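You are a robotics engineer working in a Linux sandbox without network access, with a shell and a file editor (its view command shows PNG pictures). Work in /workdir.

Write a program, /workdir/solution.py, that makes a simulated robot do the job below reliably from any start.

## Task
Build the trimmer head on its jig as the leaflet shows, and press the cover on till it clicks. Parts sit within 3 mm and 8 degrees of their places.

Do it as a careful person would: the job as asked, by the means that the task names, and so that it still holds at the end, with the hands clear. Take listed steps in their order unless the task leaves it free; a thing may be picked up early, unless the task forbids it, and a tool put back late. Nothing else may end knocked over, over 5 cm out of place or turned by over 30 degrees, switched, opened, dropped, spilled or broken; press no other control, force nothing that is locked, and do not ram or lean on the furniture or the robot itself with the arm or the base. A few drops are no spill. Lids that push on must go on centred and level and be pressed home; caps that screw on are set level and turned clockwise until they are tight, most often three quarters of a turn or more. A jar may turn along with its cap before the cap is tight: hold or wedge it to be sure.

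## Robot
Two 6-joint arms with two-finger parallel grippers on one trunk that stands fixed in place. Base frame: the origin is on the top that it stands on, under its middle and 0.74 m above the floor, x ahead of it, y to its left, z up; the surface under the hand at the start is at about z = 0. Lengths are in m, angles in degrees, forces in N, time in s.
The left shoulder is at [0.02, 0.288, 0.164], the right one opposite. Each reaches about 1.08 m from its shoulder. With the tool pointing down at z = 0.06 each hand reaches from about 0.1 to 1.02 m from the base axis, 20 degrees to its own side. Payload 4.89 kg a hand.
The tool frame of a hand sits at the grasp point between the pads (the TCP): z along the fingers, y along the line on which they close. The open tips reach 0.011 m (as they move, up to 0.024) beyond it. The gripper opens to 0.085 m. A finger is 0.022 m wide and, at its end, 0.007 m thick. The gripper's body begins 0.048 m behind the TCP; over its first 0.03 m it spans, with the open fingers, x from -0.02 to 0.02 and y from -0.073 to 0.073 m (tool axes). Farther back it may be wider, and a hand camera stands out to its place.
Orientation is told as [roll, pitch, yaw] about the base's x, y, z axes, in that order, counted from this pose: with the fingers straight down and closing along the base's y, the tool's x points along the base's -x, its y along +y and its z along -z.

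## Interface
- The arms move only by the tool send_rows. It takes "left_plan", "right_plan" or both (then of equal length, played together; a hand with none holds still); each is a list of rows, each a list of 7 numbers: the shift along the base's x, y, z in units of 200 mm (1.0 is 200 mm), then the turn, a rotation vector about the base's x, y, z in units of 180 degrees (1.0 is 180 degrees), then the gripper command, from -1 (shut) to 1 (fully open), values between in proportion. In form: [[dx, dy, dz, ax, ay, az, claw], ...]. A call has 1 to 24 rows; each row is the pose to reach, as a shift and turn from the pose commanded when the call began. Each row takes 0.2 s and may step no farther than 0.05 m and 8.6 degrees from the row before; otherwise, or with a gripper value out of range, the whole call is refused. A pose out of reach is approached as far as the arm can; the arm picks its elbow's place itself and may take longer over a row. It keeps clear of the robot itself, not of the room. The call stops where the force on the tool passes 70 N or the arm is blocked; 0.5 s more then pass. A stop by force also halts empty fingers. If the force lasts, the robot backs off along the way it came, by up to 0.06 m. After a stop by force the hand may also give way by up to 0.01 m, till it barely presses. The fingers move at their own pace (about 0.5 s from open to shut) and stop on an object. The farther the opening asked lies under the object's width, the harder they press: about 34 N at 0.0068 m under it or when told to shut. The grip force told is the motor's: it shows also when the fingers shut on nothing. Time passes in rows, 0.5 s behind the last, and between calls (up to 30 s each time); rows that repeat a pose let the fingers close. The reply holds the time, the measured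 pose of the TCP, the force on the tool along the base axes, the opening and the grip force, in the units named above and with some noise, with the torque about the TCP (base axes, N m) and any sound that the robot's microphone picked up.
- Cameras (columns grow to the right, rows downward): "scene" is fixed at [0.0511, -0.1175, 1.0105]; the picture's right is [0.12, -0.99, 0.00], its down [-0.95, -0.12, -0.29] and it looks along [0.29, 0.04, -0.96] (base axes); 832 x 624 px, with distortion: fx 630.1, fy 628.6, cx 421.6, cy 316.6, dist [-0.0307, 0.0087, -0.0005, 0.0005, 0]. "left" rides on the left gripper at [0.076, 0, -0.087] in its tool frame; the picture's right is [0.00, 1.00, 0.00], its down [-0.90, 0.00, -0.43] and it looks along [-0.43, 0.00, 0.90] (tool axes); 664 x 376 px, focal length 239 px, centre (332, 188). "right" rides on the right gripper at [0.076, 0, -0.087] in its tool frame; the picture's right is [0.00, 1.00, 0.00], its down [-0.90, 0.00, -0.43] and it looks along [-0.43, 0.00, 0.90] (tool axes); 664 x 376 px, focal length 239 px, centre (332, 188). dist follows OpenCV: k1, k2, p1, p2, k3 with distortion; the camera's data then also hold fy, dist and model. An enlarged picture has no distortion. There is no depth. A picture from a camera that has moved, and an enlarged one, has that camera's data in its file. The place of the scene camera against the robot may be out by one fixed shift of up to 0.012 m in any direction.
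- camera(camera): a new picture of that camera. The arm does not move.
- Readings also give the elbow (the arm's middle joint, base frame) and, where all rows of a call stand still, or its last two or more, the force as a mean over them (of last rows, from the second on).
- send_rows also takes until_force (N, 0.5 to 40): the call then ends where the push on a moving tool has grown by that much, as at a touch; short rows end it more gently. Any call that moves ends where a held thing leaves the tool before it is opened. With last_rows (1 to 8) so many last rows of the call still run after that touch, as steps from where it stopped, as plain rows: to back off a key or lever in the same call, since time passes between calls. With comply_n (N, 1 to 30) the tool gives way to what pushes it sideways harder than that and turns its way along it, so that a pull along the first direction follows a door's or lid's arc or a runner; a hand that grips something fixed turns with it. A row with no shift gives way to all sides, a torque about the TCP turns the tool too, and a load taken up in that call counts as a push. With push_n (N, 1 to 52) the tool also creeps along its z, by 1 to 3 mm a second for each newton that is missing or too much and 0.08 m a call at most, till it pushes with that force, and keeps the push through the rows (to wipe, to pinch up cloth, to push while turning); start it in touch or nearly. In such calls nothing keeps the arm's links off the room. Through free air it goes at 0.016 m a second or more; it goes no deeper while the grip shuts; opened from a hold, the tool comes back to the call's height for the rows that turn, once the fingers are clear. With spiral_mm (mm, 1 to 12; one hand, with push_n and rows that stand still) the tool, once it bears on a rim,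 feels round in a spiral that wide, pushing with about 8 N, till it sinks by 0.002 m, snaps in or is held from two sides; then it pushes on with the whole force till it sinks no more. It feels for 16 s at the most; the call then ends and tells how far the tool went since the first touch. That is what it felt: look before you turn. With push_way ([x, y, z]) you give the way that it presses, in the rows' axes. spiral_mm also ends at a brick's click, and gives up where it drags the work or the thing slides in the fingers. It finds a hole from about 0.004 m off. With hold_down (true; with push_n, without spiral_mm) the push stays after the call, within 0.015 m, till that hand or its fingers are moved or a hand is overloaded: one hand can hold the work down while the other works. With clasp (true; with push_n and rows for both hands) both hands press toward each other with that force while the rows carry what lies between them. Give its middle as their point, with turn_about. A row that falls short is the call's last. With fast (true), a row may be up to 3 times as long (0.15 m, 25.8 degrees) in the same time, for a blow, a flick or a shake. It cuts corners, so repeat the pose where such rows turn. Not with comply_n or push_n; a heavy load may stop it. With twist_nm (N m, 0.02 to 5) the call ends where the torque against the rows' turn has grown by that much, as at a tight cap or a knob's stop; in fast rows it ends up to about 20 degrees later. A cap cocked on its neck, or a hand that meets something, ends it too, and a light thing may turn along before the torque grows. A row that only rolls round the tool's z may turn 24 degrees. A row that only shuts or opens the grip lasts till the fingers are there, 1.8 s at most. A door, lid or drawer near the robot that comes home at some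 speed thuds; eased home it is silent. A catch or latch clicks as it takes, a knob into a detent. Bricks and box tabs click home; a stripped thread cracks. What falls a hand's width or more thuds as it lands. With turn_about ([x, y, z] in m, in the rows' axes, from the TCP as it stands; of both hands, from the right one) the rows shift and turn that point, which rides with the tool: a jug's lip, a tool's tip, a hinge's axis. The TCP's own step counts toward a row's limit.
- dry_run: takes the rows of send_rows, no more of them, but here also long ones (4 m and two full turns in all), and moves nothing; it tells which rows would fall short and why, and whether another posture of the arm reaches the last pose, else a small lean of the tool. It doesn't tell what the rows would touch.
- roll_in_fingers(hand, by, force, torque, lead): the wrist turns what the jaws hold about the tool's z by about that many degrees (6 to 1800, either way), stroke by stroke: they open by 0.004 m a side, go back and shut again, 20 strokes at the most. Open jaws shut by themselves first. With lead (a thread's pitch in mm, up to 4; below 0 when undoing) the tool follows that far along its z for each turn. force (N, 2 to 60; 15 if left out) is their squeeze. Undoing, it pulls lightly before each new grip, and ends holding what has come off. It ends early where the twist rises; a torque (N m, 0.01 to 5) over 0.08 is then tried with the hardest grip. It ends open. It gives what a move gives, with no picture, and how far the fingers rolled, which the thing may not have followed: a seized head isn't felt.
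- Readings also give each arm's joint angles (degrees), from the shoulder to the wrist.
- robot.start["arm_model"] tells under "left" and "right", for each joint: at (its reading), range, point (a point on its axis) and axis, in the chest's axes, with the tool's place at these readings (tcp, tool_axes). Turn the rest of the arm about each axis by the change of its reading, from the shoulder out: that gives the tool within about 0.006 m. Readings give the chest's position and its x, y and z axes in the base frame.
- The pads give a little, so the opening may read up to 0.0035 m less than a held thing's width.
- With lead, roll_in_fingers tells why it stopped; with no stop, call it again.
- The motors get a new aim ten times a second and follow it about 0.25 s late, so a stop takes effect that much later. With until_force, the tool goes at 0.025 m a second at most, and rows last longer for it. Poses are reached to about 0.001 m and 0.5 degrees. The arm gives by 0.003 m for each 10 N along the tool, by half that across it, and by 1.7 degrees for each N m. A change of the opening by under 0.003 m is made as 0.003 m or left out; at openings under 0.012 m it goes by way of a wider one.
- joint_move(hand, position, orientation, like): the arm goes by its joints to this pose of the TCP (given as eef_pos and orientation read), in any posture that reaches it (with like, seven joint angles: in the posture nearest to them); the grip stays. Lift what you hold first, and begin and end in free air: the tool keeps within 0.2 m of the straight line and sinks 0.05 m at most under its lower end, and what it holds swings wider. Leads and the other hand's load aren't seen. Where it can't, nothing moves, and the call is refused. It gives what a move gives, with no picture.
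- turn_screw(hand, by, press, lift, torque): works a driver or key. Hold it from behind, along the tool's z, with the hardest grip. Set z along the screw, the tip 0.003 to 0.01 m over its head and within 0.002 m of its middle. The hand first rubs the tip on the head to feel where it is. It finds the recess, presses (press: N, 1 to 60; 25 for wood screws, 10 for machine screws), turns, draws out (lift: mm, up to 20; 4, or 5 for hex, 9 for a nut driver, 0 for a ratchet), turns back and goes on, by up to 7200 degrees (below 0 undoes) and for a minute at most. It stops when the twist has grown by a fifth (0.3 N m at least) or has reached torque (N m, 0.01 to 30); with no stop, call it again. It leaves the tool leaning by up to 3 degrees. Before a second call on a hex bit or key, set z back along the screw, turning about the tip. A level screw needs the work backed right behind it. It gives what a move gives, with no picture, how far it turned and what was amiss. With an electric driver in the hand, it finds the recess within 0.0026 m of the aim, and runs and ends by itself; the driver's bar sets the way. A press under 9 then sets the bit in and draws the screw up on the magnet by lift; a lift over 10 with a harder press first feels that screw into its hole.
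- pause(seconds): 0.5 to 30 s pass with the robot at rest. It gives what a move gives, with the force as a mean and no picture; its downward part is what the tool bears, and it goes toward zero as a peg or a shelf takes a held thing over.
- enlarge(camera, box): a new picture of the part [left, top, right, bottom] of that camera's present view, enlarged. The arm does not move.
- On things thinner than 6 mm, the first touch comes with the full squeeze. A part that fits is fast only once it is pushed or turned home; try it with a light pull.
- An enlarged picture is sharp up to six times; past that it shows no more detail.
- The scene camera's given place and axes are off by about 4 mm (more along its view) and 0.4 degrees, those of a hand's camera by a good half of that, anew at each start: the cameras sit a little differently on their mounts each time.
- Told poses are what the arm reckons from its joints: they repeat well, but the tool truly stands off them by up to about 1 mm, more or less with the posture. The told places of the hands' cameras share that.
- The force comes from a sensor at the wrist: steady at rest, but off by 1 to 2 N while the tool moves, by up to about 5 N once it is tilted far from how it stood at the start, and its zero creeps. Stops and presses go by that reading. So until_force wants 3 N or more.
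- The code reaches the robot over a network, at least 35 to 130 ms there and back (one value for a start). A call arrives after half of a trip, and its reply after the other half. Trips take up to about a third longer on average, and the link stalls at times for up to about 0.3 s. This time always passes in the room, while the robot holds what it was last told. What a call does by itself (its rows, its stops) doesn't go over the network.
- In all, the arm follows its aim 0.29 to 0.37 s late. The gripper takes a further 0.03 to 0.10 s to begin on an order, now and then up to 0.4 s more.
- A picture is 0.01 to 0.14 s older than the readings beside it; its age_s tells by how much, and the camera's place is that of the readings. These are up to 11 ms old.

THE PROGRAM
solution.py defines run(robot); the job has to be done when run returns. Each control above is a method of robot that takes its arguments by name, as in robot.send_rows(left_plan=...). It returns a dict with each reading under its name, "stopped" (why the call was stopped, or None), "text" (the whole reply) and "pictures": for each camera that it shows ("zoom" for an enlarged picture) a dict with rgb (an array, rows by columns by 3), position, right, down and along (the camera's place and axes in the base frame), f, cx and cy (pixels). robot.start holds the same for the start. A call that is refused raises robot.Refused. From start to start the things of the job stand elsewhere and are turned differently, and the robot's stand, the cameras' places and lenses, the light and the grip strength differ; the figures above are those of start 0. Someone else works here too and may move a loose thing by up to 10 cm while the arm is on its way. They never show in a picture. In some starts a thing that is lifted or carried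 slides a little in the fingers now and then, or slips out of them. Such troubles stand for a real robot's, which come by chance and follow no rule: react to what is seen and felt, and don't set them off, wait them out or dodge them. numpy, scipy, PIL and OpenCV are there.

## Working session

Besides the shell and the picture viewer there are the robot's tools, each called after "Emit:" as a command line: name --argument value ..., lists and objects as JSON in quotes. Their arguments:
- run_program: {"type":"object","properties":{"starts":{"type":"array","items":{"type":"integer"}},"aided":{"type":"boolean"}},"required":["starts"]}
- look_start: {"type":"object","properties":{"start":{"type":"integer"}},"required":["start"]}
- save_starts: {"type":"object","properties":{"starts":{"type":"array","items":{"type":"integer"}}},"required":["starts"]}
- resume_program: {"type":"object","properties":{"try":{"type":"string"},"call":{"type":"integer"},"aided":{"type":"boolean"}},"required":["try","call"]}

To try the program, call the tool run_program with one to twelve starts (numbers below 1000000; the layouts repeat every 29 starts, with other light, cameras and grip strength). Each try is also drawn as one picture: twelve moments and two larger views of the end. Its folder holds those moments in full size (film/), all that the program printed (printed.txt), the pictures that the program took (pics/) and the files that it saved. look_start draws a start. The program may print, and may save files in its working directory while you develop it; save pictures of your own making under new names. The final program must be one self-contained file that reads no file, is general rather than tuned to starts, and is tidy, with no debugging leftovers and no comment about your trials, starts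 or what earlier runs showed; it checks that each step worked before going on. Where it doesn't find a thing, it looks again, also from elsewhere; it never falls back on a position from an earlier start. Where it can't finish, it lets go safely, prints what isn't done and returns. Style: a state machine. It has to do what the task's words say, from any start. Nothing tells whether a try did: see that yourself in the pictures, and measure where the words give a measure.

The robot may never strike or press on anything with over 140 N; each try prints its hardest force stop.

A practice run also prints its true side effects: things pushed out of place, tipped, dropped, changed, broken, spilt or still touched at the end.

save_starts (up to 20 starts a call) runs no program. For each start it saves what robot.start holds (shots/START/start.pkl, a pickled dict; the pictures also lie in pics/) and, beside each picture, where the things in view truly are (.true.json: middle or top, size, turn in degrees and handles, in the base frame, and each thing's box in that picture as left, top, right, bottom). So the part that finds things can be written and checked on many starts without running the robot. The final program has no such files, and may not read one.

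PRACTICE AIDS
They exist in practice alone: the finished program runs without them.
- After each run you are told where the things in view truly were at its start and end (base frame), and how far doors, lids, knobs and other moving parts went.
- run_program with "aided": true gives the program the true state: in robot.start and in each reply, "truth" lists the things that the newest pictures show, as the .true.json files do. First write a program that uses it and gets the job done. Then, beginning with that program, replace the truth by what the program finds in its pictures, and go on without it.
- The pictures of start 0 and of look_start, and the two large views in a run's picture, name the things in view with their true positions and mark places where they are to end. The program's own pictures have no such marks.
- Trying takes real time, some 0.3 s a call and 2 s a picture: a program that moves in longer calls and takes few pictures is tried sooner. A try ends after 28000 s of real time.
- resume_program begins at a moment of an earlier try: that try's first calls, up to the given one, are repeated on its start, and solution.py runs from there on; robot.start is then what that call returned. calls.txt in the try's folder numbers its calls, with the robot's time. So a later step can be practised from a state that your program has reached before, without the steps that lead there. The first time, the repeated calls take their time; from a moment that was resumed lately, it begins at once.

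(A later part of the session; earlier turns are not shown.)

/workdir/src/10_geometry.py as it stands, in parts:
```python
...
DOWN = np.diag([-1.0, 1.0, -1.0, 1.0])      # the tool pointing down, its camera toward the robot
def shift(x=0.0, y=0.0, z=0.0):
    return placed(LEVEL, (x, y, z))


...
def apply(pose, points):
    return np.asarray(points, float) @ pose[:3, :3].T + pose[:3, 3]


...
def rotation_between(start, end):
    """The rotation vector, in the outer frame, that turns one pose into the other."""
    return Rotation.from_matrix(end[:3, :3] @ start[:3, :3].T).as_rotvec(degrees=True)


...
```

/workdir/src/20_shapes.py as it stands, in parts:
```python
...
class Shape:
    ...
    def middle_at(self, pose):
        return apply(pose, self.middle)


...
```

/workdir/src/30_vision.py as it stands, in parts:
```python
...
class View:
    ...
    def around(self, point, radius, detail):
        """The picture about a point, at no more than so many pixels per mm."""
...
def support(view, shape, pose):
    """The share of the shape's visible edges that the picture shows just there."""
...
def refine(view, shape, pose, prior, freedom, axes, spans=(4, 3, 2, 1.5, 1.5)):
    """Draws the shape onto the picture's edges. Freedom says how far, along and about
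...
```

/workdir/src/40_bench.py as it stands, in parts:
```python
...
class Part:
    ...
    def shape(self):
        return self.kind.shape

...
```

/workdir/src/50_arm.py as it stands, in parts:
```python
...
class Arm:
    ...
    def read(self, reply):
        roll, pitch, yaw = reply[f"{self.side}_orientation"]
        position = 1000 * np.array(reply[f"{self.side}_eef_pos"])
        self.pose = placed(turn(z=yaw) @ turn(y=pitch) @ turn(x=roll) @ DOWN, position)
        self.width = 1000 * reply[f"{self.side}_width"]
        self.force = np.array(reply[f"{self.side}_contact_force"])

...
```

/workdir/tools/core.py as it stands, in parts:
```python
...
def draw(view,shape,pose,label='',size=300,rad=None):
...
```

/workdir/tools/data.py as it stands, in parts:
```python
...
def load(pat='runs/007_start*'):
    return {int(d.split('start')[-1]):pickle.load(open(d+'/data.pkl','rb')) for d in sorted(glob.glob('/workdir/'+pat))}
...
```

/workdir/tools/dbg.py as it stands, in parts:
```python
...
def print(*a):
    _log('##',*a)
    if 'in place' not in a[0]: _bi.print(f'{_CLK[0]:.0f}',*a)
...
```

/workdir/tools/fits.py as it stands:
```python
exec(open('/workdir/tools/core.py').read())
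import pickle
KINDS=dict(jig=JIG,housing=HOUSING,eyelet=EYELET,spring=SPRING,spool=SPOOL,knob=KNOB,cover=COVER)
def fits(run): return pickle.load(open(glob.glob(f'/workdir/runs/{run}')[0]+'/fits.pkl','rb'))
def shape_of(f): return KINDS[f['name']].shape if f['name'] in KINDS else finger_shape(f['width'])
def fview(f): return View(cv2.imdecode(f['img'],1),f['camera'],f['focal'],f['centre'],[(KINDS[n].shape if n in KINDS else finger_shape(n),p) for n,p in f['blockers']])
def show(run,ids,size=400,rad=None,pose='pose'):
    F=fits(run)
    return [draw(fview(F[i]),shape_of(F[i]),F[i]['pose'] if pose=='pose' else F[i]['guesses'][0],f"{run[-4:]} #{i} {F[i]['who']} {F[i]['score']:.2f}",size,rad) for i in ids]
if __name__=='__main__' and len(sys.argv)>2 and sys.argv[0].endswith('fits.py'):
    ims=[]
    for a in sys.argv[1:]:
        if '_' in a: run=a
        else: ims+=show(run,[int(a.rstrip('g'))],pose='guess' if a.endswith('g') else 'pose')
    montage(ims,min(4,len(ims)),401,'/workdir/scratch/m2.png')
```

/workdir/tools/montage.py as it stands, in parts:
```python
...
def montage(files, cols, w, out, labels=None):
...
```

```bash
cd /workdir && sed -n '158,176p;330,400p' runs/008_start0/log.txt | cut -c1-200; cat shots/0/pics/*scene*.true.json | python -c "
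import json,sys
d=json.load(sys.stdin)
print(d if not isinstance(d,list) else [(x.get('name'),x.get('middle') or x.get('top')) for x in d])" | cut -c1-1500
```

```text
 150.6    r n3  at [376.1  -0.3 135.4] rv[-0.2  0.2 -0.2] err[0.  0.1 0.2] w 30.8 F[ 0.  -0.3  0.3]  
 152.1    r n2  at [376.2  -0.3 135.4] rv[-0.2  0.2 -0.2] err[0.1 0.1 0.2] w 85.1 F[-0.1 -0.1 -0.1]  
 152.1    fit#43 track spring 0.53 mid[377.1  -0.8  51.5] lean 9.4 yaw 31.3 d[ 1.2 -0.2 -0.4]
 152.1 ## check: the spring sits 2.9 mm off its seat
 152.1 RECOVER spring right cpu 14
 153.6    r n1  at [376.2  -0.3 135.4] rv[-0.2  0.2 -0.2] err[0.1 0.1 0.2] w 85.1 F[-0.3 -0.4  0.1]  
 153.6 INSPECT spring right cpu 14
 154.9    r n3  at [377.1  -0.2 136.2] rv[-0.2  0.2 -0.2] err[ 0.   0.6 -0.3] w 85.1 F[-0.3 -0.7  0. ]  
 154.9    fit#44 identify spring 0.52 mid[375.9  -0.8  51.9] lean 1.4 yaw 62.0 d[-1.   0.1 -0.1]
 154.9    fit#45 identify spring 0.22 mid[363.5  -0.2  88. ] lean 1.2 yaw 121.6 d[ 2.5  0.5 -0. ]
 154.9 GRASP spring right cpu 15
 154.9    grips [(np.float64(2.1), 'fit', 41, '[375.9  -0.8  77.7] rv[  0.  -0. -45.]'), (np.float64(2.1), 'fit', 41, '[375.9  -0.8  77.7] rv[-0. -0. 45.]')]
 158.2    r n2  at [377.1  -0.2 136.1] rv[-0.2  0.1 -0.2] err[ 0.   0.4 -0.3] w 41.2 F[ 0.  -0.7 -0.1]  
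 160.1    r n6  at [375.6  -1.1 108.6] rv[ -0.3  -0.1 -45.2] err[-0.3 -0.3  0.1] w 41.2 F[-0.1 -0.2  0.3]  
 161.5    r n3  at [375.7  -1.   97.2] rv[ -0.2  -0.  -45.1] err[-0.2 -0.2 -0.3] w 41.2 F[-0.2 -0.7 -0.1]  
 161.5    fit#46 track spring 0.51 mid[375.1  -1.5  51.9] lean 1.5 yaw -60.5 d[-0.8 -0.7  0. ]
 162.7    r n1  at [375.7  -1.   97.3] rv[ -0.1  -0.1 -45.1] err[ 0.6  0.5 -0.2] w 41.2 F[ 0.  -0.7  0.2]  
 164.4    r n5 {'until_force': 6} at [374.7  -1.1  78.2] rv[ -0.1  -0.1 -45. ] err[-0.4  0.4  0.5] w 41.2 F[0.2 0.  0.2]  
 164.4    fit#47 track spring 0.47 mid[375.3  -1.3  52. ] lean 2.1 yaw -122.8 d[0.2 0.2 0. ]
 308.7    fit#81 track housing 0.46 mid[375.2  -0.6  57.8] lean 0.1 yaw 89.9 d[-0.1 -0.  -0.1]
 310.1    r n1  at [375.4  -0.7 141.6] rv[ 0.4  0.2 -0. ] err[-0.3  0.1 -0.1] w 56.8 F[-0.3 -0.7 -0.2]  
 313.5    r n13 {'until_force': 6} at [375.5  -0.9  98.8] rv[ 0.4  0.1 -0. ] err[-0.2 -0.1  5.2] w 56.8 F[ 0.3 -0.5  1.2] stopped in row 13 (right hand): the force on the tool changed by as much as wa
 313.5 PRESS cover right cpu 23
 314.6    r n2  at [375.6  -0.8  98.7] rv[ 0.4  0.1 -0.1] err[0.1 0.1 1.9] w 56.8 F[-0.5 -1.1  5.3]  
 315.8    r n2  at [375.9  -0.5  98.6] rv[ 0.4  0.1 -0.1] err[0.4 0.4 3.8] w 56.8 F[-1.1 -1.6 10.3]  
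 316.9    r n2  at [376.2  -0.4  98.7] rv[ 0.4  0.1 -0. ] err[0.7 0.5 5.9] w 56.8 F[-3.1 -2.5 15.1]  
 318.0    r n2  at [376.4  -0.5  98.5] rv[ 0.5  0.1 -0. ] err[0.9 0.4 7.7] w 56.8 F[-4.1 -1.5 20. ]  
 319.1    r n2  at [376.2  -0.4  98.5] rv[0.5 0.  0. ] err[0.7 0.5 9.7] w 56.8 F[-2.2 -3.5 22.2]  
 320.3    r n2  at [376.   -0.5  97.2] rv[ 0.3  0.1 -0.1] err[ 0.5  0.4 10.4] w 56.8 F[-5.1 -4.5 25.1]  ['heard: snap']
 321.6    r n3  at [376.   -0.5  97.2] rv[ 0.3  0.1 -0.1] err[0.5 0.4 0. ] w 56.8 F[ 0.3 -0.3  0.3]  
 321.6 RELEASE cover right cpu 23
 323.0    r n2  at [376.   -0.5  97.2] rv[ 0.3  0.1 -0.1] err[0.5 0.4 0. ] w 66.9 F[-0.2 -0.4  0.1]  
 323.9    r n1  at [375.6  -0.9 119.9] rv[ 0.3  0.1 -0.1] err[ 0.1  0.  -0.2] w 66.9 F[-0.3 -0.8 -0.2]  
 323.9 CHECK cover right cpu 23
 324.8    r n1  at [375.8  -0.9 128.1] rv[ 0.3  0.1 -0.1] err[ 0.3  0.  -0.2] w 66.9 F[ 0.1 -0.7 -0.1]  
 326.1    r n3  at [375.6  -0.7 162.3] rv[-0.  -0.2 -0.1] err[ 0.1 -0.3 -0.1] w 66.9 F[ 0.  -0.8 -0.1]  
 327.5    r n2  at [375.5  -0.7 162.2] rv[-0.  -0.2 -0.1] err[-0.  -0.2 -0.2] w 84.7 F[-0.1 -0.5 -0.1]  
 327.5    fit#82 track cover 0.66 mid[375.8  -0.7  77.3] lean 0.2 yaw 89.9 d[ 0.6 -0.1 -0.5]
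 327.5 ## the cover is in place
 327.5 FINISH  right cpu 23
 331.0    r n12  at [ 379.7 -399.8  329.7] rv[-0.  -0.2 -0.1] err[-0.3  0.2 -0.3] w 84.7 F[ 0.  -0.4  0.2]  
 331.0 ## the head is built and its cover has clicked
{'time_s': 0.0, 'things': [{'name': 'head housing', 'centre': [0.445, 0.158, 0.03], 'size': [0.09, 0.1, 0.04], 'yaw': -134.0, 'tilt': 0, 'foot_top_z': [0.01, 0.05], 'box': [256, 215, 319, 278]}, {'name': 'line eyelet', 'centre': [0.325, 0.238, 0.021], 'size': [0.01, 0.02, 0.022], 'yaw': -4.0, 'tilt': 0, 'foot_top_z': [0.01, 0.032], 'box': [219, 303, 236, 315]}, {'name': 'line eyelet', 'centre': [0.219, 0.075, 0.011], 'size': [0.01, 0.02, 0.022], 'yaw': -155.0, 'tilt': 0, 'foot_top_z': [0.0, 0.022], 'box': [306, 380, 322, 391]}, {'name': 'feed spring', 'centre': [0.24, -0.066, 0.01], 'size': [0.021, 0.021, 0.02], 'yaw': 6.0, 'tilt': 0, 'foot_top_z': [0.0, 0.02], 'box': [396, 377, 409, 392]}, {'name': 'wound spool', 'centre': [0.481, -0.147, 0.028], 'size': [0.074, 0.074, 0.036], 'yaw': 61.0, 'tilt': 0, 'foot_top_z': [0.01, 0.046], 'box': [447, 228, 492, 273]}, {'name': 'bump knob', 'centre': [0.318, -0.285, 0.025], 'size': [0.052, 0.052, 0.03], 'yaw': -78.0, 'tilt': 0, 'foot_top_z': [0.01, 0.04], 'box': [526, 339, 558, 371]}, {'name': 'head cover', 'centre': [0.437, -0.318, 0.023], 'size': [0.108, 0.108, 0.026], 'yaw': 165.0, 'tilt': 0, 'foot_top_z': [0.01, 0.036], 'box': [535, 258, 601, 320]}, {'name': 'head leaflet', 'centre': [0.645, 0.0, 0.133], 'size': [0.42, 0.193, 0.265], 'yaw': -90.0, 'tilt': 0, 'foot_top_z': [0.0, 0.265], 'box': [259, 22, 542, 224]}, {'name': 'head jig', 'centre': [0.375, 0.0, 0.029], 'size': [0.13, 0.13, 0.037], 'yaw': -90.0, 'tilt': 0, 'foot_top_z':
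```

```bash
cd /workdir && grep -n "sight_load\|##" runs/008_start42/log.txt | cut -c1-150 | head -60; echo; grep -n "sight_load\|##" runs/008_start44/log.txt | cut -c1-150 | head -30
```

```text
42:  38.5    fit#16 sight_load housing 0.51 mid[376.9   0.7  78.7] lean 0.1 yaw 90.1 d[-0.1  0.   0. ]
53:  47.9 ## the housing is in place
71:  64.9    fit#22 sight_load eyelet 0.45 mid[382.   43.8  89.2] lean 5.9 yaw 90.2 d[ 7.1  0.3 -7.5]
75:  68.2 ## insert: the first eyelet stopped 14.9 mm over its seat
78:  70.6    fit#24 sight_load eyelet 0.57 mid[376.7  43.9  93.8] lean 2.5 yaw 90.0 d[ 2.4  0.  -2.9]
82:  74.2 ## insert: the first eyelet stopped 11.7 mm over its seat
85:  76.7    fit#26 sight_load eyelet 0.56 mid[374.7  44.4  97.2] lean 0.1 yaw 90.6 d[-0.1 -0.   0.1]
89:  80.5 ## insert: the first eyelet stopped 11.8 mm over its seat
115: 106.8    fit#31 sight_load eyelet 0.48 mid[381.3  43.9  87.1] lean 4.9 yaw 90.6 d[  6.4   0.4 -10.3]
119: 110.0 ## insert: the first eyelet stopped 13.8 mm over its seat
122: 112.5    fit#33 sight_load eyelet 0.50 mid[377.5  43.9  97.8] lean 12.7 yaw 90.8 d[2.9 0.  0.9]
126: 116.6 ## insert: the first eyelet stopped 12.2 mm over its seat
129: 119.1    fit#35 sight_load eyelet 0.56 mid[375.   44.2  96.3] lean 1.2 yaw 90.2 d[ 0.5  0.1 -0.5]
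133: 123.0 ## insert: the first eyelet stopped 11.2 mm over its seat
159: 149.7    fit#40 sight_load eyelet 0.47 mid[380.5  44.5  86.1] lean 5.3 yaw 90.2 d[  6.4   0.3 -10.6]
163: 152.9 ## insert: the first eyelet stopped 13.3 mm over its seat
166: 155.3    fit#42 sight_load eyelet 0.47 mid[375.6  44.2  95.8] lean 0.9 yaw 90.3 d[ 1.1 -0.1 -1.4]
170: 159.2 ## insert: the first eyelet stopped 11.8 mm over its seat
173: 161.7    fit#44 sight_load eyelet 0.49 mid[376.8  43.9  99.9] lean 13.5 yaw 90.4 d[1.6 0.  2.6]
177: 165.7 ## insert: the first eyelet stopped 11.7 mm over its seat
203: 195.8    fit#49 sight_load eyelet 0.51 mid[374.7  43.7  96.8] lean 0.5 yaw 90.1 d[ 0.3 -0.  -0.3]
214: 205.7 ## the first eyelet is in place
234: 230.3    fit#55 sight_load eyelet 0.50 mid[383.4 -42.3  89.5] lean 6.3 yaw 90.9 d[ 7.5  0.4 -8.1]
238: 233.6 ## insert: the second eyelet stopped 13.9 mm over its seat
241: 236.0    fit#57 sight_load eyelet 0.54 mid[377.6 -43.   96.1] lean 1.9 yaw 91.1 d[ 1.4  0.1 -1.6]
245: 239.9 ## insert: the second eyelet stopped 12.0 mm over its seat
248: 242.3    fit#59 sight_load eyelet 0.53 mid[377.  -42.9  96.3] lean 0.6 yaw 91.4 d[ 0.7  0.  -0.9]
252: 246.2 ## insert: the second eyelet stopped 11.1 mm over its seat
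279: 275.1    fit#64 sight_load eyelet 0.48 mid[383.2 -43.3  89.2] lean 6.1 yaw 91.4 d[ 7.4  0.4 -7.9]
283: 278.4 ## insert: the second eyelet stopped 13.9 mm over its seat
286: 280.8    fit#66 sight_load eyelet 0.55 mid[376.9 -43.5  94.9] lean 2.0 yaw 90.0 d[ 1.7  0.  -2.1]
290: 284.5 ## insert: the second eyelet stopped 11.6 mm over its seat
293: 287.1    fit#68 sight_load eyelet 0.54 mid[375.7 -42.9  97.1] lean 0.3 yaw 91.0 d[ 0.2  0.  -0.3]
297: 290.9 ## insert: the second eyelet stopped 11.3 mm over its seat
324: 319.5    fit#73 sight_load eyelet 0.49 mid[383.5 -42.7  89. ] lean 6.1 yaw 91.0 d[ 7.7  0.4 -8. ]
328: 322.8 ## insert: the second eyelet stopped 13.3 mm over its seat
331: 325.2    fit#75 sight_load eyelet 0.55 mid[377.6 -43.7  95.8] lean 2.3 yaw 90.9 d[ 1.7  0.1 -2. ]
335: 329.0 ## insert: the second eyelet stopped 11.6 mm over its seat
338: 331.4    fit#77 sight_load eyelet 0.55 mid[375.8 -44.   96.9] lean 0.7 yaw 90.4 d[ 0.3  0.  -0.2]
342: 335.3 ## insert: the second eyelet stopped 11.4 mm over its seat
369: 367.8    fit#82 sight_load eyelet 0.56 mid[383.3 -44.1  89. ] lean 6.6 yaw 90.7 d[ 7.7  0.1 -8.3]
373: 371.1 ## insert: the second eyelet stopped 13.2 mm over its seat
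376: 373.5    fit#84 sight_load eyelet 0.56 mid[376.8 -43.6  95.9] lean 1.1 yaw 90.9 d[ 1.3  0.  -1.7]
380: 377.4 ## insert: the second eyelet stopped 11.3 mm over its seat
383: 379.8    fit#86 sight_load eyelet 0.57 mid[375.7 -44.1  97.8] lean 0.9 yaw 91.0 d[ 0.2  0.1 -0.1]
387: 383.9 ## insert: the second eyelet stopped 11.0 mm over its seat
413: 411.7    fit#91 sight_load eyelet 0.56 mid[383.  -43.7  89.6] lean 6.0 yaw 91.0 d[ 7.3  0.2 -8.5]
417: 414.9 ## insert: the second eyelet stopped 13.3 mm over its seat
420: 417.4    fit#93 sight_load eyelet 0.55 mid[376.4 -43.8  96.5] lean 1.2 yaw 91.2 d[ 1.1  0.  -1.4]
424: 421.1 ## insert: the second eyelet stopped 11.8 mm over its seat
427: 423.6    fit#95 sight_load eyelet 0.57 mid[375.7 -44.2  97.5] lean 0.4 yaw 90.8 d[ 0.3  0.  -0.4]
431: 427.4 ## insert: the second eyelet stopped 11.3 mm over its seat
457: 455.4    fit#100 sight_load eyelet 0.52 mid[382.6 -43.7  89.6] lean 5.9 yaw 91.5 d[ 7.3  0.2 -8. ]
461: 458.7 ## insert: the second eyelet stopped 13.7 mm over its seat
464: 461.1    fit#102 sight_load eyelet 0.56 mid[376.1 -44.2  96.3] lean 1.7 yaw 90.2 d[ 1.3  0.  -1.6]
468: 464.9 ## insert: the second eyelet stopped 12.0 mm over its seat
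471: 467.3    fit#104 sight_load eyelet 0.57 mid[375.3 -43.5  96. ] lean 1.2 yaw 89.9 d[ 1.2  0.  -1.7]
475: 471.2 ## insert: the second eyelet stopped 10.1 mm over its seat
501: 498.7    fit#109 sight_load eyelet 0.54 mid[382.3 -43.3  89.6] lean 6.2 yaw 91.1 d[ 7.6  0.2 -8.6]
505: 502.0 ## insert: the second eyelet stopped 13.4 mm over its seat

41:  38.4    fit#15 sight_load housing 0.57 mid[374.7  50.1  79. ] lean 0.1 yaw 89.7 d[-0.1  0.  -0. ]
52:  47.4 ## the housing is in place
70:  66.8    fit#21 sight_load eyelet 0.53 mid[382.   93.1  89.1] lean 5.9 yaw 90.5 d[ 7.2  0.2 -7.9]
74:  69.8 ## insert: the first eyelet stopped 14.0 mm over its seat
77:  72.1    fit#23 sight_load eyelet 0.57 mid[375.2  93.4  94.1] lean 0.9 yaw 90.5 d[ 1.1  0.  -3.6]
81:  75.5 ## insert: the first eyelet stopped 12.1 mm over its seat
84:  77.8    fit#25 sight_load eyelet 0.57 mid[374.6  93.6  97.1] lean 0.5 yaw 90.0 d[ 0.4  0.  -0.4]
88:  81.3 ## insert: the first eyelet stopped 11.8 mm over its seat
114: 106.4    fit#30 sight_load eyelet 0.56 mid[381.7  93.7  89.3] lean 6.3 yaw 90.3 d[ 7.7  0.2 -8.3]
118: 109.5 ## insert: the first eyelet stopped 13.8 mm over its seat
121: 111.8    fit#32 sight_load eyelet 0.56 mid[376.   93.2  95.9] lean 1.1 yaw 90.8 d[ 1.1  0.  -1.3]
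125: 115.3 ## insert: the first eyelet stopped 12.1 mm over its seat
128: 117.6    fit#34 sight_load eyelet 0.57 mid[375.   93.5  96.9] lean 0.9 yaw 90.6 d[ 0.7  0.1 -0.9]
132: 121.3 ## insert: the first eyelet stopped 10.8 mm over its seat
158: 146.1    fit#39 sight_load eyelet 0.53 mid[382.2  93.9  89.7] lean 5.8 yaw 91.3 d[ 7.4  0.3 -8. ]
162: 149.1 ## insert: the first eyelet stopped 13.7 mm over its seat
165: 151.4    fit#41 sight_load eyelet 0.57 mid[375.3  94.   96.6] lean 1.4 yaw 90.6 d[ 0.9 -0.  -1.1]
169: 154.9 ## insert: the first eyelet stopped 12.8 mm over its seat
172: 157.2    fit#43 sight_load eyelet 0.57 mid[375.1  94.3  97.4] lean 0.6 yaw 91.1 d[ 0.3  0.  -0.3]
176: 160.7 ## insert: the first eyelet stopped 12.1 mm over its seat
202: 185.1    fit#48 sight_load eyelet 0.55 mid[380.9  93.4  89.2] lean 5.5 yaw 90.9 d[ 7.2  0.3 -8.1]
206: 188.2 ## insert: the first eyelet stopped 13.9 mm over its seat
209: 190.5    fit#50 sight_load eyelet 0.56 mid[375.   93.7  95.9] lean 1.2 yaw 91.1 d[ 1.4  0.1 -1.8]
213: 194.0 ## insert: the first eyelet stopped 11.6 mm over its seat
216: 196.3    fit#52 sight_load eyelet 0.57 mid[374.   93.8  97.7] lean 0.5 yaw 90.9 d[ 0.2  0.  -0.1]
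220: 199.8 ## insert: the first eyelet stopped 11.5 mm over its seat
246: 224.8    fit#57 sight_load eyelet 0.55 mid[382.4  93.3  89.1] lean 6.3 yaw 91.1 d[ 7.7  0.2 -8.2]
250: 227.9 ## insert: the first eyelet stopped 13.6 mm over its seat
253: 230.2    fit#59 sight_load eyelet 0.57 mid[375.7  94.6  95.8] lean 1.5 yaw 91.0 d[ 1.1  0.  -1.4]
257: 233.7 ## insert: the first eyelet stopped 12.2 mm over its seat
```

```bash
cd /workdir && cat > tools/t_load.py <<'EOF'
import sys; sys.argv=['x']
exec(open('/workdir/tools/fits.py').read())
for run in ('008_start0','008_start42','008_start44'):
    F=fits(run); n=0
    for i,f in enumerate(F):
        if f['who']!='sight_load' or F[i-2]['who']=='sight_load': continue
        n+=1
        if n>22 and i<len(F)-60: continue
        v=fview(f); S=shape_of(f); T=f['axes']; g=f['guesses'][0]; held=inv(T)@g
        fine=v.around(S.middle_at(g),S.reach+16,S.detail)
        zs=np.arange(-2,10.1,0.5)
        sc=[support(fine,S,T@shift(z=z)@held) for z in zs]
        z=zs[int(np.argmax(sc))]
        r=refine(fine,S,T@shift(z=z)@held,T@shift(z=z)@held,(0.05,0.3,2,0.3,0.3,1),T,(2,1.5,1.5))
        d=apply(inv(T),S.middle_at(r.pose))-S.middle_at(held)
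        print(run[-7:],i,f['name'],f"zbest {z:.1f} {max(sc):.2f} at0 {sc[4]:.2f} refined {r.score:.2f}",d,rotation_between(held,inv(T)@r.pose),f"| free {f['score']:.2f}",apply(inv(T),S.middle_at(f['pose']))-S.middle_at(held))
EOF
python tools/t_load.py
```

```text
_start0 19 housing zbest 0.0 0.65 at0 0.65 refined 0.66 [-0.01  0.    0.03] [ 0.01 -0.   -0.04] | free 0.66 [-0.06  0.    0.13]
_start0 25 eyelet zbest 1.5 0.46 at0 0.32 refined 0.51 [-0.01 -0.02  1.73] [-0.05  0.03 -0.2 ] | free 0.53 [-0.21 -0.01  2.  ]
_start0 34 eyelet zbest 0.0 0.57 at0 0.57 refined 0.61 [ 0.   -0.02  0.08] [-0.11  0.1  -0.17] | free 0.61 [-0.09 -0.    0.25]
_start0 41 spring zbest 0.0 0.47 at0 0.47 refined 0.49 [0.   0.03 0.13] [-0.05  0.   -0.01] | free 0.50 [-1.14 -0.02  2.38]
_start0 48 spring zbest 0.0 0.44 at0 0.44 refined 0.47 [0.   0.04 0.11] [0.06 0.04 0.02] | free 0.51 [ 0.64  0.03 -0.47]
_start0 55 spool zbest 0.5 0.60 at0 0.54 refined 0.66 [ 0.   -0.02  0.31] [0.24 0.06 0.01] | free 0.66 [ 0.   -0.04  0.32]
_start0 61 knob zbest 0.0 0.65 at0 0.65 refined 0.67 [-0.01  0.    0.1 ] [ 0.02 -0.07 -0.  ] | free 0.67 [-0.02  0.    0.13]
_start0 80 cover zbest 0.0 0.51 at0 0.51 refined 0.59 [-0.01 -0.04 -0.1 ] [0.63 0.03 0.01] | free 0.59 [-0.03 -0.03 -0.06]
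start42 16 housing zbest 0.0 0.49 at0 0.49 refined 0.50 [0.03 0.03 0.09] [-0.03 -0.03  0.05] | free 0.51 [ 0.12  0.02 -0.02]
start42 22 eyelet zbest 0.0 0.41 at0 0.41 refined 0.43 [-0.01 -0.03  0.05] [-0.09 -0.01  0.21] | free 0.45 [-7.12  0.33  7.51]
start42 31 eyelet zbest 0.0 0.42 at0 0.42 refined 0.43 [-0.01 -0.03  0.08] [-0.   -0.03  0.06] | free 0.48 [-6.32  0.32 10.36]
start42 40 eyelet zbest 0.0 0.40 at0 0.40 refined 0.42 [-0.    0.    0.07] [ 0.12 -0.02  0.28] | free 0.47 [-6.4   0.35 10.58]
start42 49 eyelet zbest 0.0 0.51 at0 0.51 refined 0.52 [-0.01 -0.02 -0.03] [ 0.1  -0.13 -0.07] | free 0.51 [-0.31 -0.03  0.31]
start42 55 eyelet zbest 0.0 0.41 at0 0.41 refined 0.43 [-0.01 -0.02  0.14] [-0.03  0.03 -0.11] | free 0.50 [-7.57  0.22  8.13]
start42 64 eyelet zbest 0.0 0.39 at0 0.39 refined 0.41 [-0.01  0.    0.07] [ 0.1  -0.08  0.33] | free 0.48 [-7.46  0.25  7.85]
start42 73 eyelet zbest 0.0 0.39 at0 0.39 refined 0.42 [-0.01 -0.01 -0.03] [ 0.02 -0.04  0.44] | free 0.49 [-7.66  0.23  8.04]
start42 82 eyelet zbest 0.0 0.48 at0 0.48 refined 0.50 [-0.01 -0.01 -0.09] [ 0.07 -0.03  0.04] | free 0.56 [-7.81  0.07  8.28]
start42 91 eyelet zbest 0.5 0.45 at0 0.40 refined 0.50 [-0.   -0.04  0.36] [0.07 0.15 0.18] | free 0.56 [-7.42  0.09  8.36]
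start42 100 eyelet zbest 0.0 0.46 at0 0.46 refined 0.48 [-0.01 -0.02  0.12] [0.14 0.02 0.13] | free 0.52 [-7.34  0.11  7.96]
start42 109 eyelet zbest 0.0 0.44 at0 0.44 refined 0.49 [-0.01 -0.04  0.17] [ 0.13  0.04 -0.14] | free 0.54 [-7.73  0.1   8.47]
start42 118 eyelet zbest 0.0 0.38 at0 0.38 refined 0.40 [-0.01 -0.01  0.04] [-0.03  0.02  0.31] | free 0.46 [-7.32  0.25  7.71]
start42 127 eyelet zbest 0.0 0.42 at0 0.42 refined 0.43 [-0.01 -0.03  0.04] [-0.03  0.    0.22] | free 0.49 [-7.59  0.23  8.1 ]
start42 136 eyelet zbest 0.0 0.39 at0 0.39 refined 0.40 [-0.01  0.    0.02] [ 0.06 -0.02  0.33] | free 0.48 [-7.47  0.21  7.87]
start42 145 eyelet zbest -0.5 0.35 at0 0.28 refined 0.37 [-0.01  0.01 -0.4 ] [ 0.04 -0.07  0.08] | free 0.46 [-7.74  0.27  7.64]
start42 154 eyelet zbest 0.0 0.49 at0 0.49 refined 0.50 [-0.01 -0.02 -0.03] [ 0.05 -0.12  0.  ] | free 0.55 [-7.83  0.1   8.3 ]
start42 163 eyelet zbest 0.0 0.44 at0 0.44 refined 0.46 [-0.01 -0.04  0.1 ] [-0.1  -0.02  0.36] | free 0.56 [-7.59  0.1   8.18]
start42 172 eyelet zbest 0.0 0.47 at0 0.47 refined 0.48 [-0.01 -0.03 -0.04] [ 0.09 -0.05  0.19] | free 0.57 [-7.98  0.07  8.58]
start42 181 eyelet zbest 0.0 0.48 at0 0.48 refined 0.49 [-0.   -0.02  0.11] [0.12 0.02 0.07] | free 0.55 [-7.5   0.11  8.14]
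start42 190 eyelet zbest 0.5 0.38 at0 0.27 refined 0.42 [ 0.   -0.01  0.66] [-0.07 -0.08  0.24] | free 0.52 [-7.6   0.24  8.52]
start42 199 eyelet zbest 0.0 0.39 at0 0.39 refined 0.40 [-0.01 -0.02  0.07] [ 0.02 -0.03  0.38] | free 0.48 [-7.31  0.25  7.68]
start42 433 eyelet zbest 0.0 0.40 at0 0.40 refined 0.41 [-0.   -0.02 -0.09] [ 0.11 -0.06  0.17] | free 0.49 [-7.41  0.23  7.74]
start42 442 eyelet zbest -0.5 0.47 at0 0.37 refined 0.48 [-0.01 -0.04 -0.46] [ 0.1  -0.11  0.24] | free 0.50 [-0.52 -0.03  0.12]
start42 451 spring zbest 0.0 0.47 at0 0.47 refined 0.47 [ 0.   -0.    0.02] [-0.01 -0.04 -0.  ] | free 0.49 [-3.7  -0.41  4.6 ]
start42 464 spring zbest 0.0 0.50 at0 0.50 refined 0.50 [0.   0.04 0.  ] [-0.05 -0.05 -0.01] | free 0.52 [-0.13  0.04  0.18]
start42 470 spool zbest 0.5 0.63 at0 0.57 refined 0.68 [-0.   -0.01  0.32] [-0.    0.02 -0.  ] | free 0.67 [-0.01 -0.01  0.32]
start42 476 knob zbest 0.0 0.65 at0 0.65 refined 0.70 [ 0.01 -0.02  0.12] [ 0.17 -0.24  0.02] | free 0.70 [ 0.04 -0.03  0.07]
start42 482 cover zbest 0.5 0.61 at0 0.50 refined 0.62 [ 0.05 -0.02  0.39] [0.02 0.04 0.  ] | free 0.63 [ 0.11 -0.02  0.32]
start44 15 housing zbest 0.0 0.54 at0 0.54 refined 0.57 [0.02 0.04 0.02] [-0.01 -0.05  0.35] | free 0.57 [0.05 0.05 0.01]
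start44 21 eyelet zbest 0.0 0.40 at0 0.40 refined 0.44 [-0.    0.04  0.14] [-0.   -0.05 -0.13] | free 0.53 [-7.26  0.18  7.88]
start44 30 eyelet zbest 0.0 0.46 at0 0.46 refined 0.49 [-0.01  0.02 -0.02] [-0.03 -0.07  0.38] | free 0.56 [-7.66  0.17  8.26]
start44 39 eyelet zbest 0.0 0.43 at0 0.43 refined 0.48 [-0.01  0.02 -0.12] [ 0.18  0.   -0.1 ] | free 0.53 [-7.45  0.19  7.97]
start44 48 eyelet zbest 0.0 0.44 at0 0.44 refined 0.49 [-0.01  0.03  0.1 ] [ 0.   -0.    0.27] | free 0.55 [-7.33  0.16  8.01]
start44 57 eyelet zbest 0.0 0.45 at0 0.45 refined 0.48 [-0.01  0.03 -0.02] [ 0.07 -0.03  0.23] | free 0.55 [-7.62  0.16  8.27]
start44 66 eyelet zbest 0.0 0.40 at0 0.40 refined 0.46 [-0.01  0.03 -0.17] [ 0.21 -0.07 -0.41] | free 0.55 [-7.62  0.17  8.08]
start44 75 eyelet zbest 0.0 0.44 at0 0.44 refined 0.44 [-0.01  0.   -0.01] [-0.05 -0.04  0.04] | free 0.55 [-7.56  0.17  8.15]
start44 84 eyelet zbest 0.0 0.44 at0 0.44 refined 0.48 [-0.    0.02  0.05] [0.   0.03 0.36] | free 0.55 [-7.43  0.16  8.08]
start44 93 eyelet zbest 0.0 0.42 at0 0.42 refined 0.47 [-0.01  0.01  0.02] [-0.06 -0.11  0.5 ] | free 0.55 [-7.61  0.17  8.17]
start44 102 eyelet zbest 0.0 0.44 at0 0.44 refined 0.46 [-0.01  0.    0.07] [ 0.09 -0.01  0.23] | free 0.54 [-5.54  0.22  6.17]
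start44 111 eyelet zbest 0.0 0.44 at0 0.44 refined 0.46 [-0.01  0.01  0.01] [-0.06 -0.06  0.33] | free 0.54 [-7.61  0.19  8.23]
start44 120 eyelet zbest 0.0 0.48 at0 0.48 refined 0.47 [-0.01  0.02  0.01] [ 0.03 -0.02  0.04] | free 0.55 [-7.35  0.16  7.93]
start44 129 eyelet zbest 0.0 0.46 at0 0.46 refined 0.49 [-0.    0.    0.01] [-0.24  0.    0.11] | free 0.55 [-7.53  0.18  8.14]
start44 138 eyelet zbest 0.0 0.44 at0 0.44 refined 0.45 [-0.01  0.02  0.08] [ 0.1  -0.04  0.03] | free 0.53 [-7.54  0.19  8.27]
start44 147 eyelet zbest 0.0 0.43 at0 0.43 refined 0.46 [-0.01 -0.   -0.05] [-0.13 -0.04  0.23] | free 0.56 [-7.7   0.16  8.3 ]
start44 156 eyelet zbest 0.0 0.41 at0 0.41 refined 0.46 [-0.01 -0.01  0.1 ] [-0.11 -0.05  0.39] | free 0.55 [-7.51  0.18  8.21]
start44 165 eyelet zbest 0.0 0.47 at0 0.47 refined 0.49 [-0.01  0.02  0.03] [0.11 0.01 0.2 ] | free 0.55 [-7.67  0.18  8.43]
start44 174 eyelet zbest 0.0 0.42 at0 0.42 refined 0.47 [-0.01  0.02  0.07] [-0.01 -0.01  0.35] | free 0.55 [-7.44  0.16  8.09]
start44 183 eyelet zbest 0.0 0.44 at0 0.44 refined 0.47 [-0.    0.01 -0.01] [ 0.01 -0.15  0.29] | free 0.54 [-7.73  0.17  8.33]
start44 192 eyelet zbest 0.0 0.44 at0 0.44 refined 0.47 [-0.01  0.01  0.03] [-0.15 -0.03  0.05] | free 0.54 [-7.53  0.18  8.17]
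start44 201 eyelet zbest 0.0 0.45 at0 0.45 refined 0.47 [-0.01  0.03 -0.08] [-0.04 -0.01  0.07] | free 0.55 [-7.61  0.16  8.16]
start44 309 eyelet zbest 0.0 0.44 at0 0.44 refined 0.48 [-0.01  0.03  0.07] [-0.   -0.04  0.16] | free 0.55 [-7.51  0.17  8.21]
start44 318 eyelet zbest 0.0 0.48 at0 0.48 refined 0.48 [-0.01  0.01  0.05] [-0.01  0.08  0.13] | free 0.56 [-7.5   0.16  8.22]
start44 327 eyelet zbest 0.0 0.43 at0 0.43 refined 0.47 [-0.    0.01  0.17] [-0.06  0.03  0.12] | free 0.55 [-7.35  0.17  8.05]
start44 336 eyelet zbest 0.0 0.47 at0 0.47 refined 0.49 [-0.01  0.01 -0.04] [ 0.01 -0.06  0.16] | free 0.53 [-7.68  0.18  8.33]
start44 345 eyelet zbest 0.0 0.35 at0 0.35 refined 0.46 [-0.01  0.03  0.11] [0.04 0.01 0.68] | free 0.54 [-7.39  0.16  8.1 ]
start44 354 eyelet zbest 0.0 0.46 at0 0.46 refined 0.47 [-0.01  0.01  0.07] [-0.03 -0.07  0.16] | free 0.55 [-5.78  0.21  6.39]
```

```bash
cd /workdir && cat > scratch/v.py <<'EOF'
import sys; sys.argv=['x']
exec(open('/workdir/tools/fits.py').read())
ims=[]
for run,i in (('008_start0',34),('008_start42',22),('008_start44',21)):
    f=fits(run)[i]; v=fview(f); S=shape_of(f)
    ims.append(draw(v,S,f['guesses'][0],f'{run} {i} guess',520,20))
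    vv=v.around(S.middle_at(f['guesses'][0]),20,99); k=520/max(vv.rgb.shape[:2])
    ims.append(cv2.resize((255*(vv.rgb[...,::-1]/255.)**0.5).astype(np.uint8),(521,521),interpolation=cv2.INTER_CUBIC))
montage(ims[0::2]+ims[1::2],3,521,'/workdir/scratch/m2.png')
EOF
python scratch/v.py
```

```text
(no output)
```

View /workdir/scratch/m2.png

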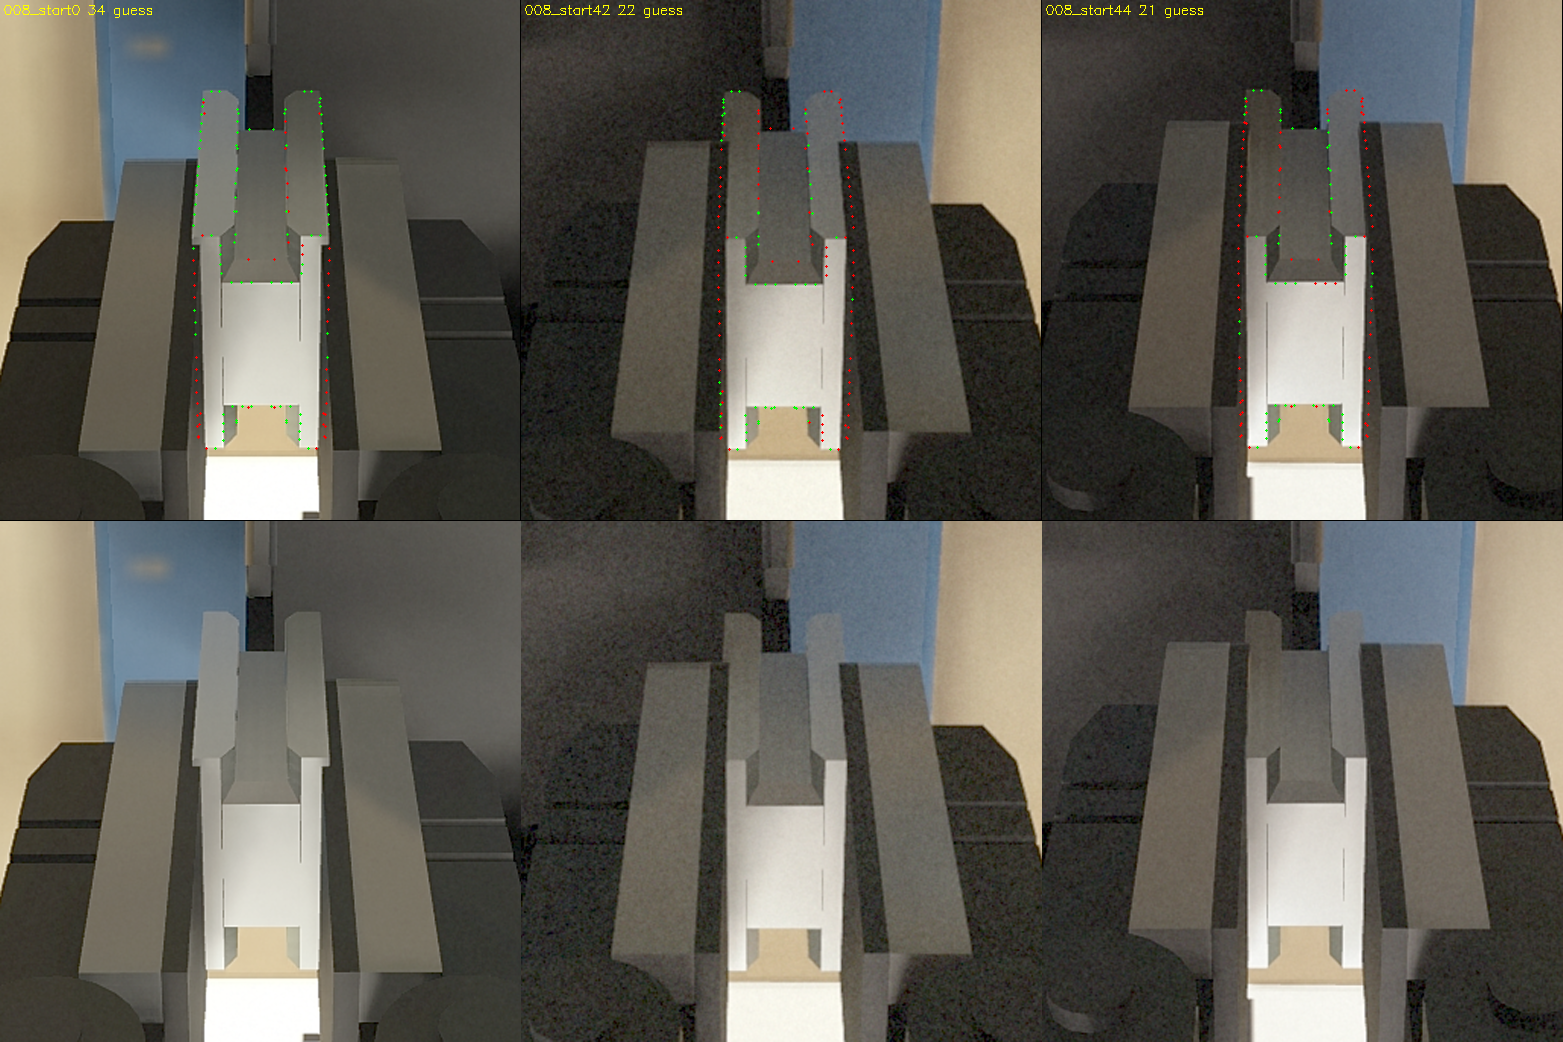

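```bash
cd /workdir && cat > scratch/v.py <<'EOF'
import sys; sys.argv=['x']
exec(open('/workdir/tools/fits.py').read())
for run,i in (('008_start0',25),('008_start0',34),('008_start42',22),('008_start44',21)):
    F=fits(run); f=F[i]; S=shape_of(f); T=f['axes']; held=inv(T)@f['guesses'][0]
    print(run,i,'tool',T[:3,3],'held mid',S.middle_at(held),'cam in tool',(inv(T)@f['camera'])[:3,3])
    g=F[i-1]; Tg=g['blockers'][0][1]; print('   at grasp tool',Tg[:3,3],rotation_between(DOWN,Tg),'mid',S.middle_at(g['pose']),'in tool',S.middle_at(inv(Tg)@g['pose']))
EOF
python scratch/v.py; sed -n 56,72p runs/008_start44/log.txt | cut -c1-170
```

```text
008_start0 25 tool [377.49  43.64 117.36] held mid [ 1.06 -0.   19.64] cam in tool [ 75.18   0.55 -84.62]
   at grasp tool [218.74  72.68  31.31] [  0.1    0.02 -64.65] mid [218.72  73.87  11.67] in tool [ 1.06  0.47 19.64]
008_start0 34 tool [377.86 -43.34 117.36] held mid [ 1.6   0.   19.84] cam in tool [ 75.18   0.55 -84.62]
   at grasp tool [322.88 241.56  41.16] [ 0.27 -0.15 86.42] mid [323.96 239.98  21.31] in tool [ 1.6  -1.21 19.84]
008_start42 22 tool [375.4   43.44 115.86] held mid [ 0.36 -0.   19.16] cam in tool [ 75.58  -1.7  -85.17]
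   at grasp tool [277.81  67.95  40.99] [ 0.15  0.09 21.72] mid [277.69  67.22  21.83] in tool [ 0.36 -0.69 19.16]
008_start44 21 tool [373.    93.04 116.74] held mid [-1.8  0.  19.7] cam in tool [ 77.29  -0.88 -90.35]
   at grasp tool [303.76 301.25  41.44] [  0.02   0.05 -79.83] mid [303.47 299.38  21.73] in tool [-1.8  -0.61 19.7 ]
  50.0 GRASP first eyelet left cpu 7
  50.0    grips [(np.float64(0.9), 'fit', 30, '[303.1 297.6  41. ] rv[  0.   -0.  -80.2]'), (np.float64(1.3), 'fit', 30, '[303.1 297.6  41. ] rv[-0.  -0.  99.8]')]
  52.1    l n2  at [303.  297.3 106.3] rv[ 0.3 -0.1 -0.2] err[-0.  -0.4 -0.4] w 30.4 F[-0.1 -0.7  0.1]  
  55.1    l n11  at [303.5 297.7  84.2] rv[  0.1  -0.1 -80.5] err[0.4 0.1 0.5] w 30.4 F[-0.5 -0.8  0. ]  
  56.4    l n3  at [303.5 297.7  68.9] rv[  0.1  -0.1 -80.4] err[ 0.4  0.1 -0.1] w 30.4 F[-0.2  0.2  0.4]  
  56.4    fit#19 track eyelet 0.70 mid[303.4 299.6  21.7] lean 0.2 yaw 10.0 d[0.3 2.  0.3]
  57.5    l n1  at [303.3 300.1  69. ] rv[  0.1  -0.1 -80.3] err[-0.1  0.5 -0.3] w 30.4 F[-0.4 -0.9  0.6]  
  59.6    l n7 {'until_force': 6} at [303.5 299.9  41.3] rv[  0.    0.  -79.9] err[0.1 0.3 0.1] w 30.4 F[ 0.3 -0.5  0.5]  
  59.6    fit#20 track eyelet 0.74 mid[303.5 299.4  21.7] lean 0.3 yaw 10.0 d[ 0.  -0.2 -0. ]
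  61.1    l n2  at [303.4 299.9  41.3] rv[  0.    0.  -79.9] err[-0.   0.3  0.1] w 9.9 F[ 0.2 -0.9  0.5]  
  61.1 INSERT first eyelet left cpu 7
  62.5    l n3  at [303.5 299.6 115.3] rv[ -0.1   0.1 -79.9] err[0.1 0.  0.7] w 9.9 F[-0.2 -0.5 -0.2]  
  65.4    l n11  at [372.6  92.9 116.6] rv[-0.3  0.2  0.3] err[-0.2 -0.2 -0. ] w 9.9 F[-0.5 -0.2  0.5]  
  66.8    l n3  at [372.8  93.  116.8] rv[-0.3  0.2  0.2] err[-0.  -0.1  0.2] w 9.9 F[-0.4 -0.2  0.1]  
  66.8    fit#21 sight_load eyelet 0.53 mid[382.   93.1  89.1] lean 5.9 yaw 90.5 d[ 7.2  0.2 -7.9]
  66.8    fit#22 track housing 0.52 mid[374.6  49.8  58.1] lean 0.2 yaw 90.3 d[-0.   0.2  0.2]
  68.1    l n1  at [368.6  93.2 116.5] rv[-0.3  6.1  0.2] err[ 0.3 -0.2 -0.2] w 9.9 F[ 0.3 -1.2 -0.1]  
```

```bash
cd /workdir && ls runs/008_start0/pics | head -20; ls runs/008_start0/pics | wc -l; head -c 1500 runs/008_start0/calls.txt; echo; cat runs/008_start0/pics/$(ls runs/008_start0/pics | grep json | sed -n 8p); cat start0/pics/000_left.json
```

```text
000_left.json
000_left.png
000_right.json
000_right.png
000_scene.json
000_scene.png
001_left.json
001_left.png
002_right.json
002_right.png
009_zoom.json
009_zoom.png
013_zoom.json
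013_zoom.png
014_zoom.json
014_zoom.png
015_zoom.json
015_zoom.png
016_zoom.json
016_zoom.png
164
1 0.1 s camera
2 0.2 s camera
3 1.1 s send_rows
4 2.2 s send_rows
5 2.3 s dry_run
6 3.8 s send_rows
7 5.2 s send_rows
8 5.3 s enlarge
9 5.5 s dry_run
10 7.4 s send_rows
11 8.7 s send_rows
12 8.8 s enlarge
13 9.0 s enlarge
14 9.2 s enlarge
15 9.6 s enlarge
16 10.2 s enlarge
17 10.9 s enlarge
18 11.4 s enlarge
19 11.6 s enlarge
20 11.9 s enlarge
21 12.5 s enlarge
22 13.7 s enlarge
23 14.4 s enlarge
24 17.5 s send_rows
25 18.9 s send_rows
26 21.0 s send_rows
27 22.3 s send_rows
28 22.4 s enlarge
29 23.0 s dry_run
30 24.6 s send_rows
31 26.5 s send_rows
32 27.8 s send_rows
33 27.9 s enlarge
34 29.1 s send_rows
35 31.8 s send_rows
36 31.9 s enlarge
37 33.4 s send_rows
38 34.5 s send_rows
39 36.5 s send_rows
40 37.8 s send_rows
41 37.9 s enlarge
42 38.2 s enlarge
43 39.2 s send_rows
44 41.5 s send_rows
45 42.8 s send_rows
46 43.8 s send_rows
47 45.1 s send_rows
48 46.6 s send_rows
49 46.7 s enlarge
50 48.8 s send_rows
51 48.9 s enlarge
52 49.5 s dry_run
53 51.0 s send_rows
54 53.5 s send_rows
55 54.8 s send_rows
56 54.9 s enlarge
57 55.9 s send_rows
58 58.2 s send_rows
59 58.3 s enlarge
60 59.9 s send_rows
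61 61.2 s send_rows
62 63.8 s send_rows
63 65.1 s send_rows
64 65.2 s enlarge
65 65.4 s enlarge
66 66.5 s send_rows
67 69.3 s send_rows
68 70.6 s send_rows
69 71.5 s send_rows
70 72.9 s send_rows
71 74.4 s send_rows
72 74.5 s enlarge
73 76.8 s send_rows
74 76.9 s enlarge
75 78.7 s send_rows
76 78.8 s dry_run
77 81.2 s send_rows
78 82.5 s send_rows
79 82.6 s dry_run
80 84.7 s send
{"position": [0.3354, 0.1908, 0.52], "right": [0.0037, 1.0, -0.0016], "down": [0.968, -0.0032, 0.2507], "along": [0.2507, -0.0025, -0.968], "f": 405.5, "cx": 332.8, "cy": 319.3, "age_s": 0.074}{"position": [0.4683, 0.133, 0.4048], "right": [0.0038, 1.0, -0.0001], "down": [0.9027, -0.0034, 0.4302], "along": [0.4302, -0.0018, -0.9027], "f": 238.8, "cx": 332.0, "cy": 188.0, "age_s": 0.062}
```

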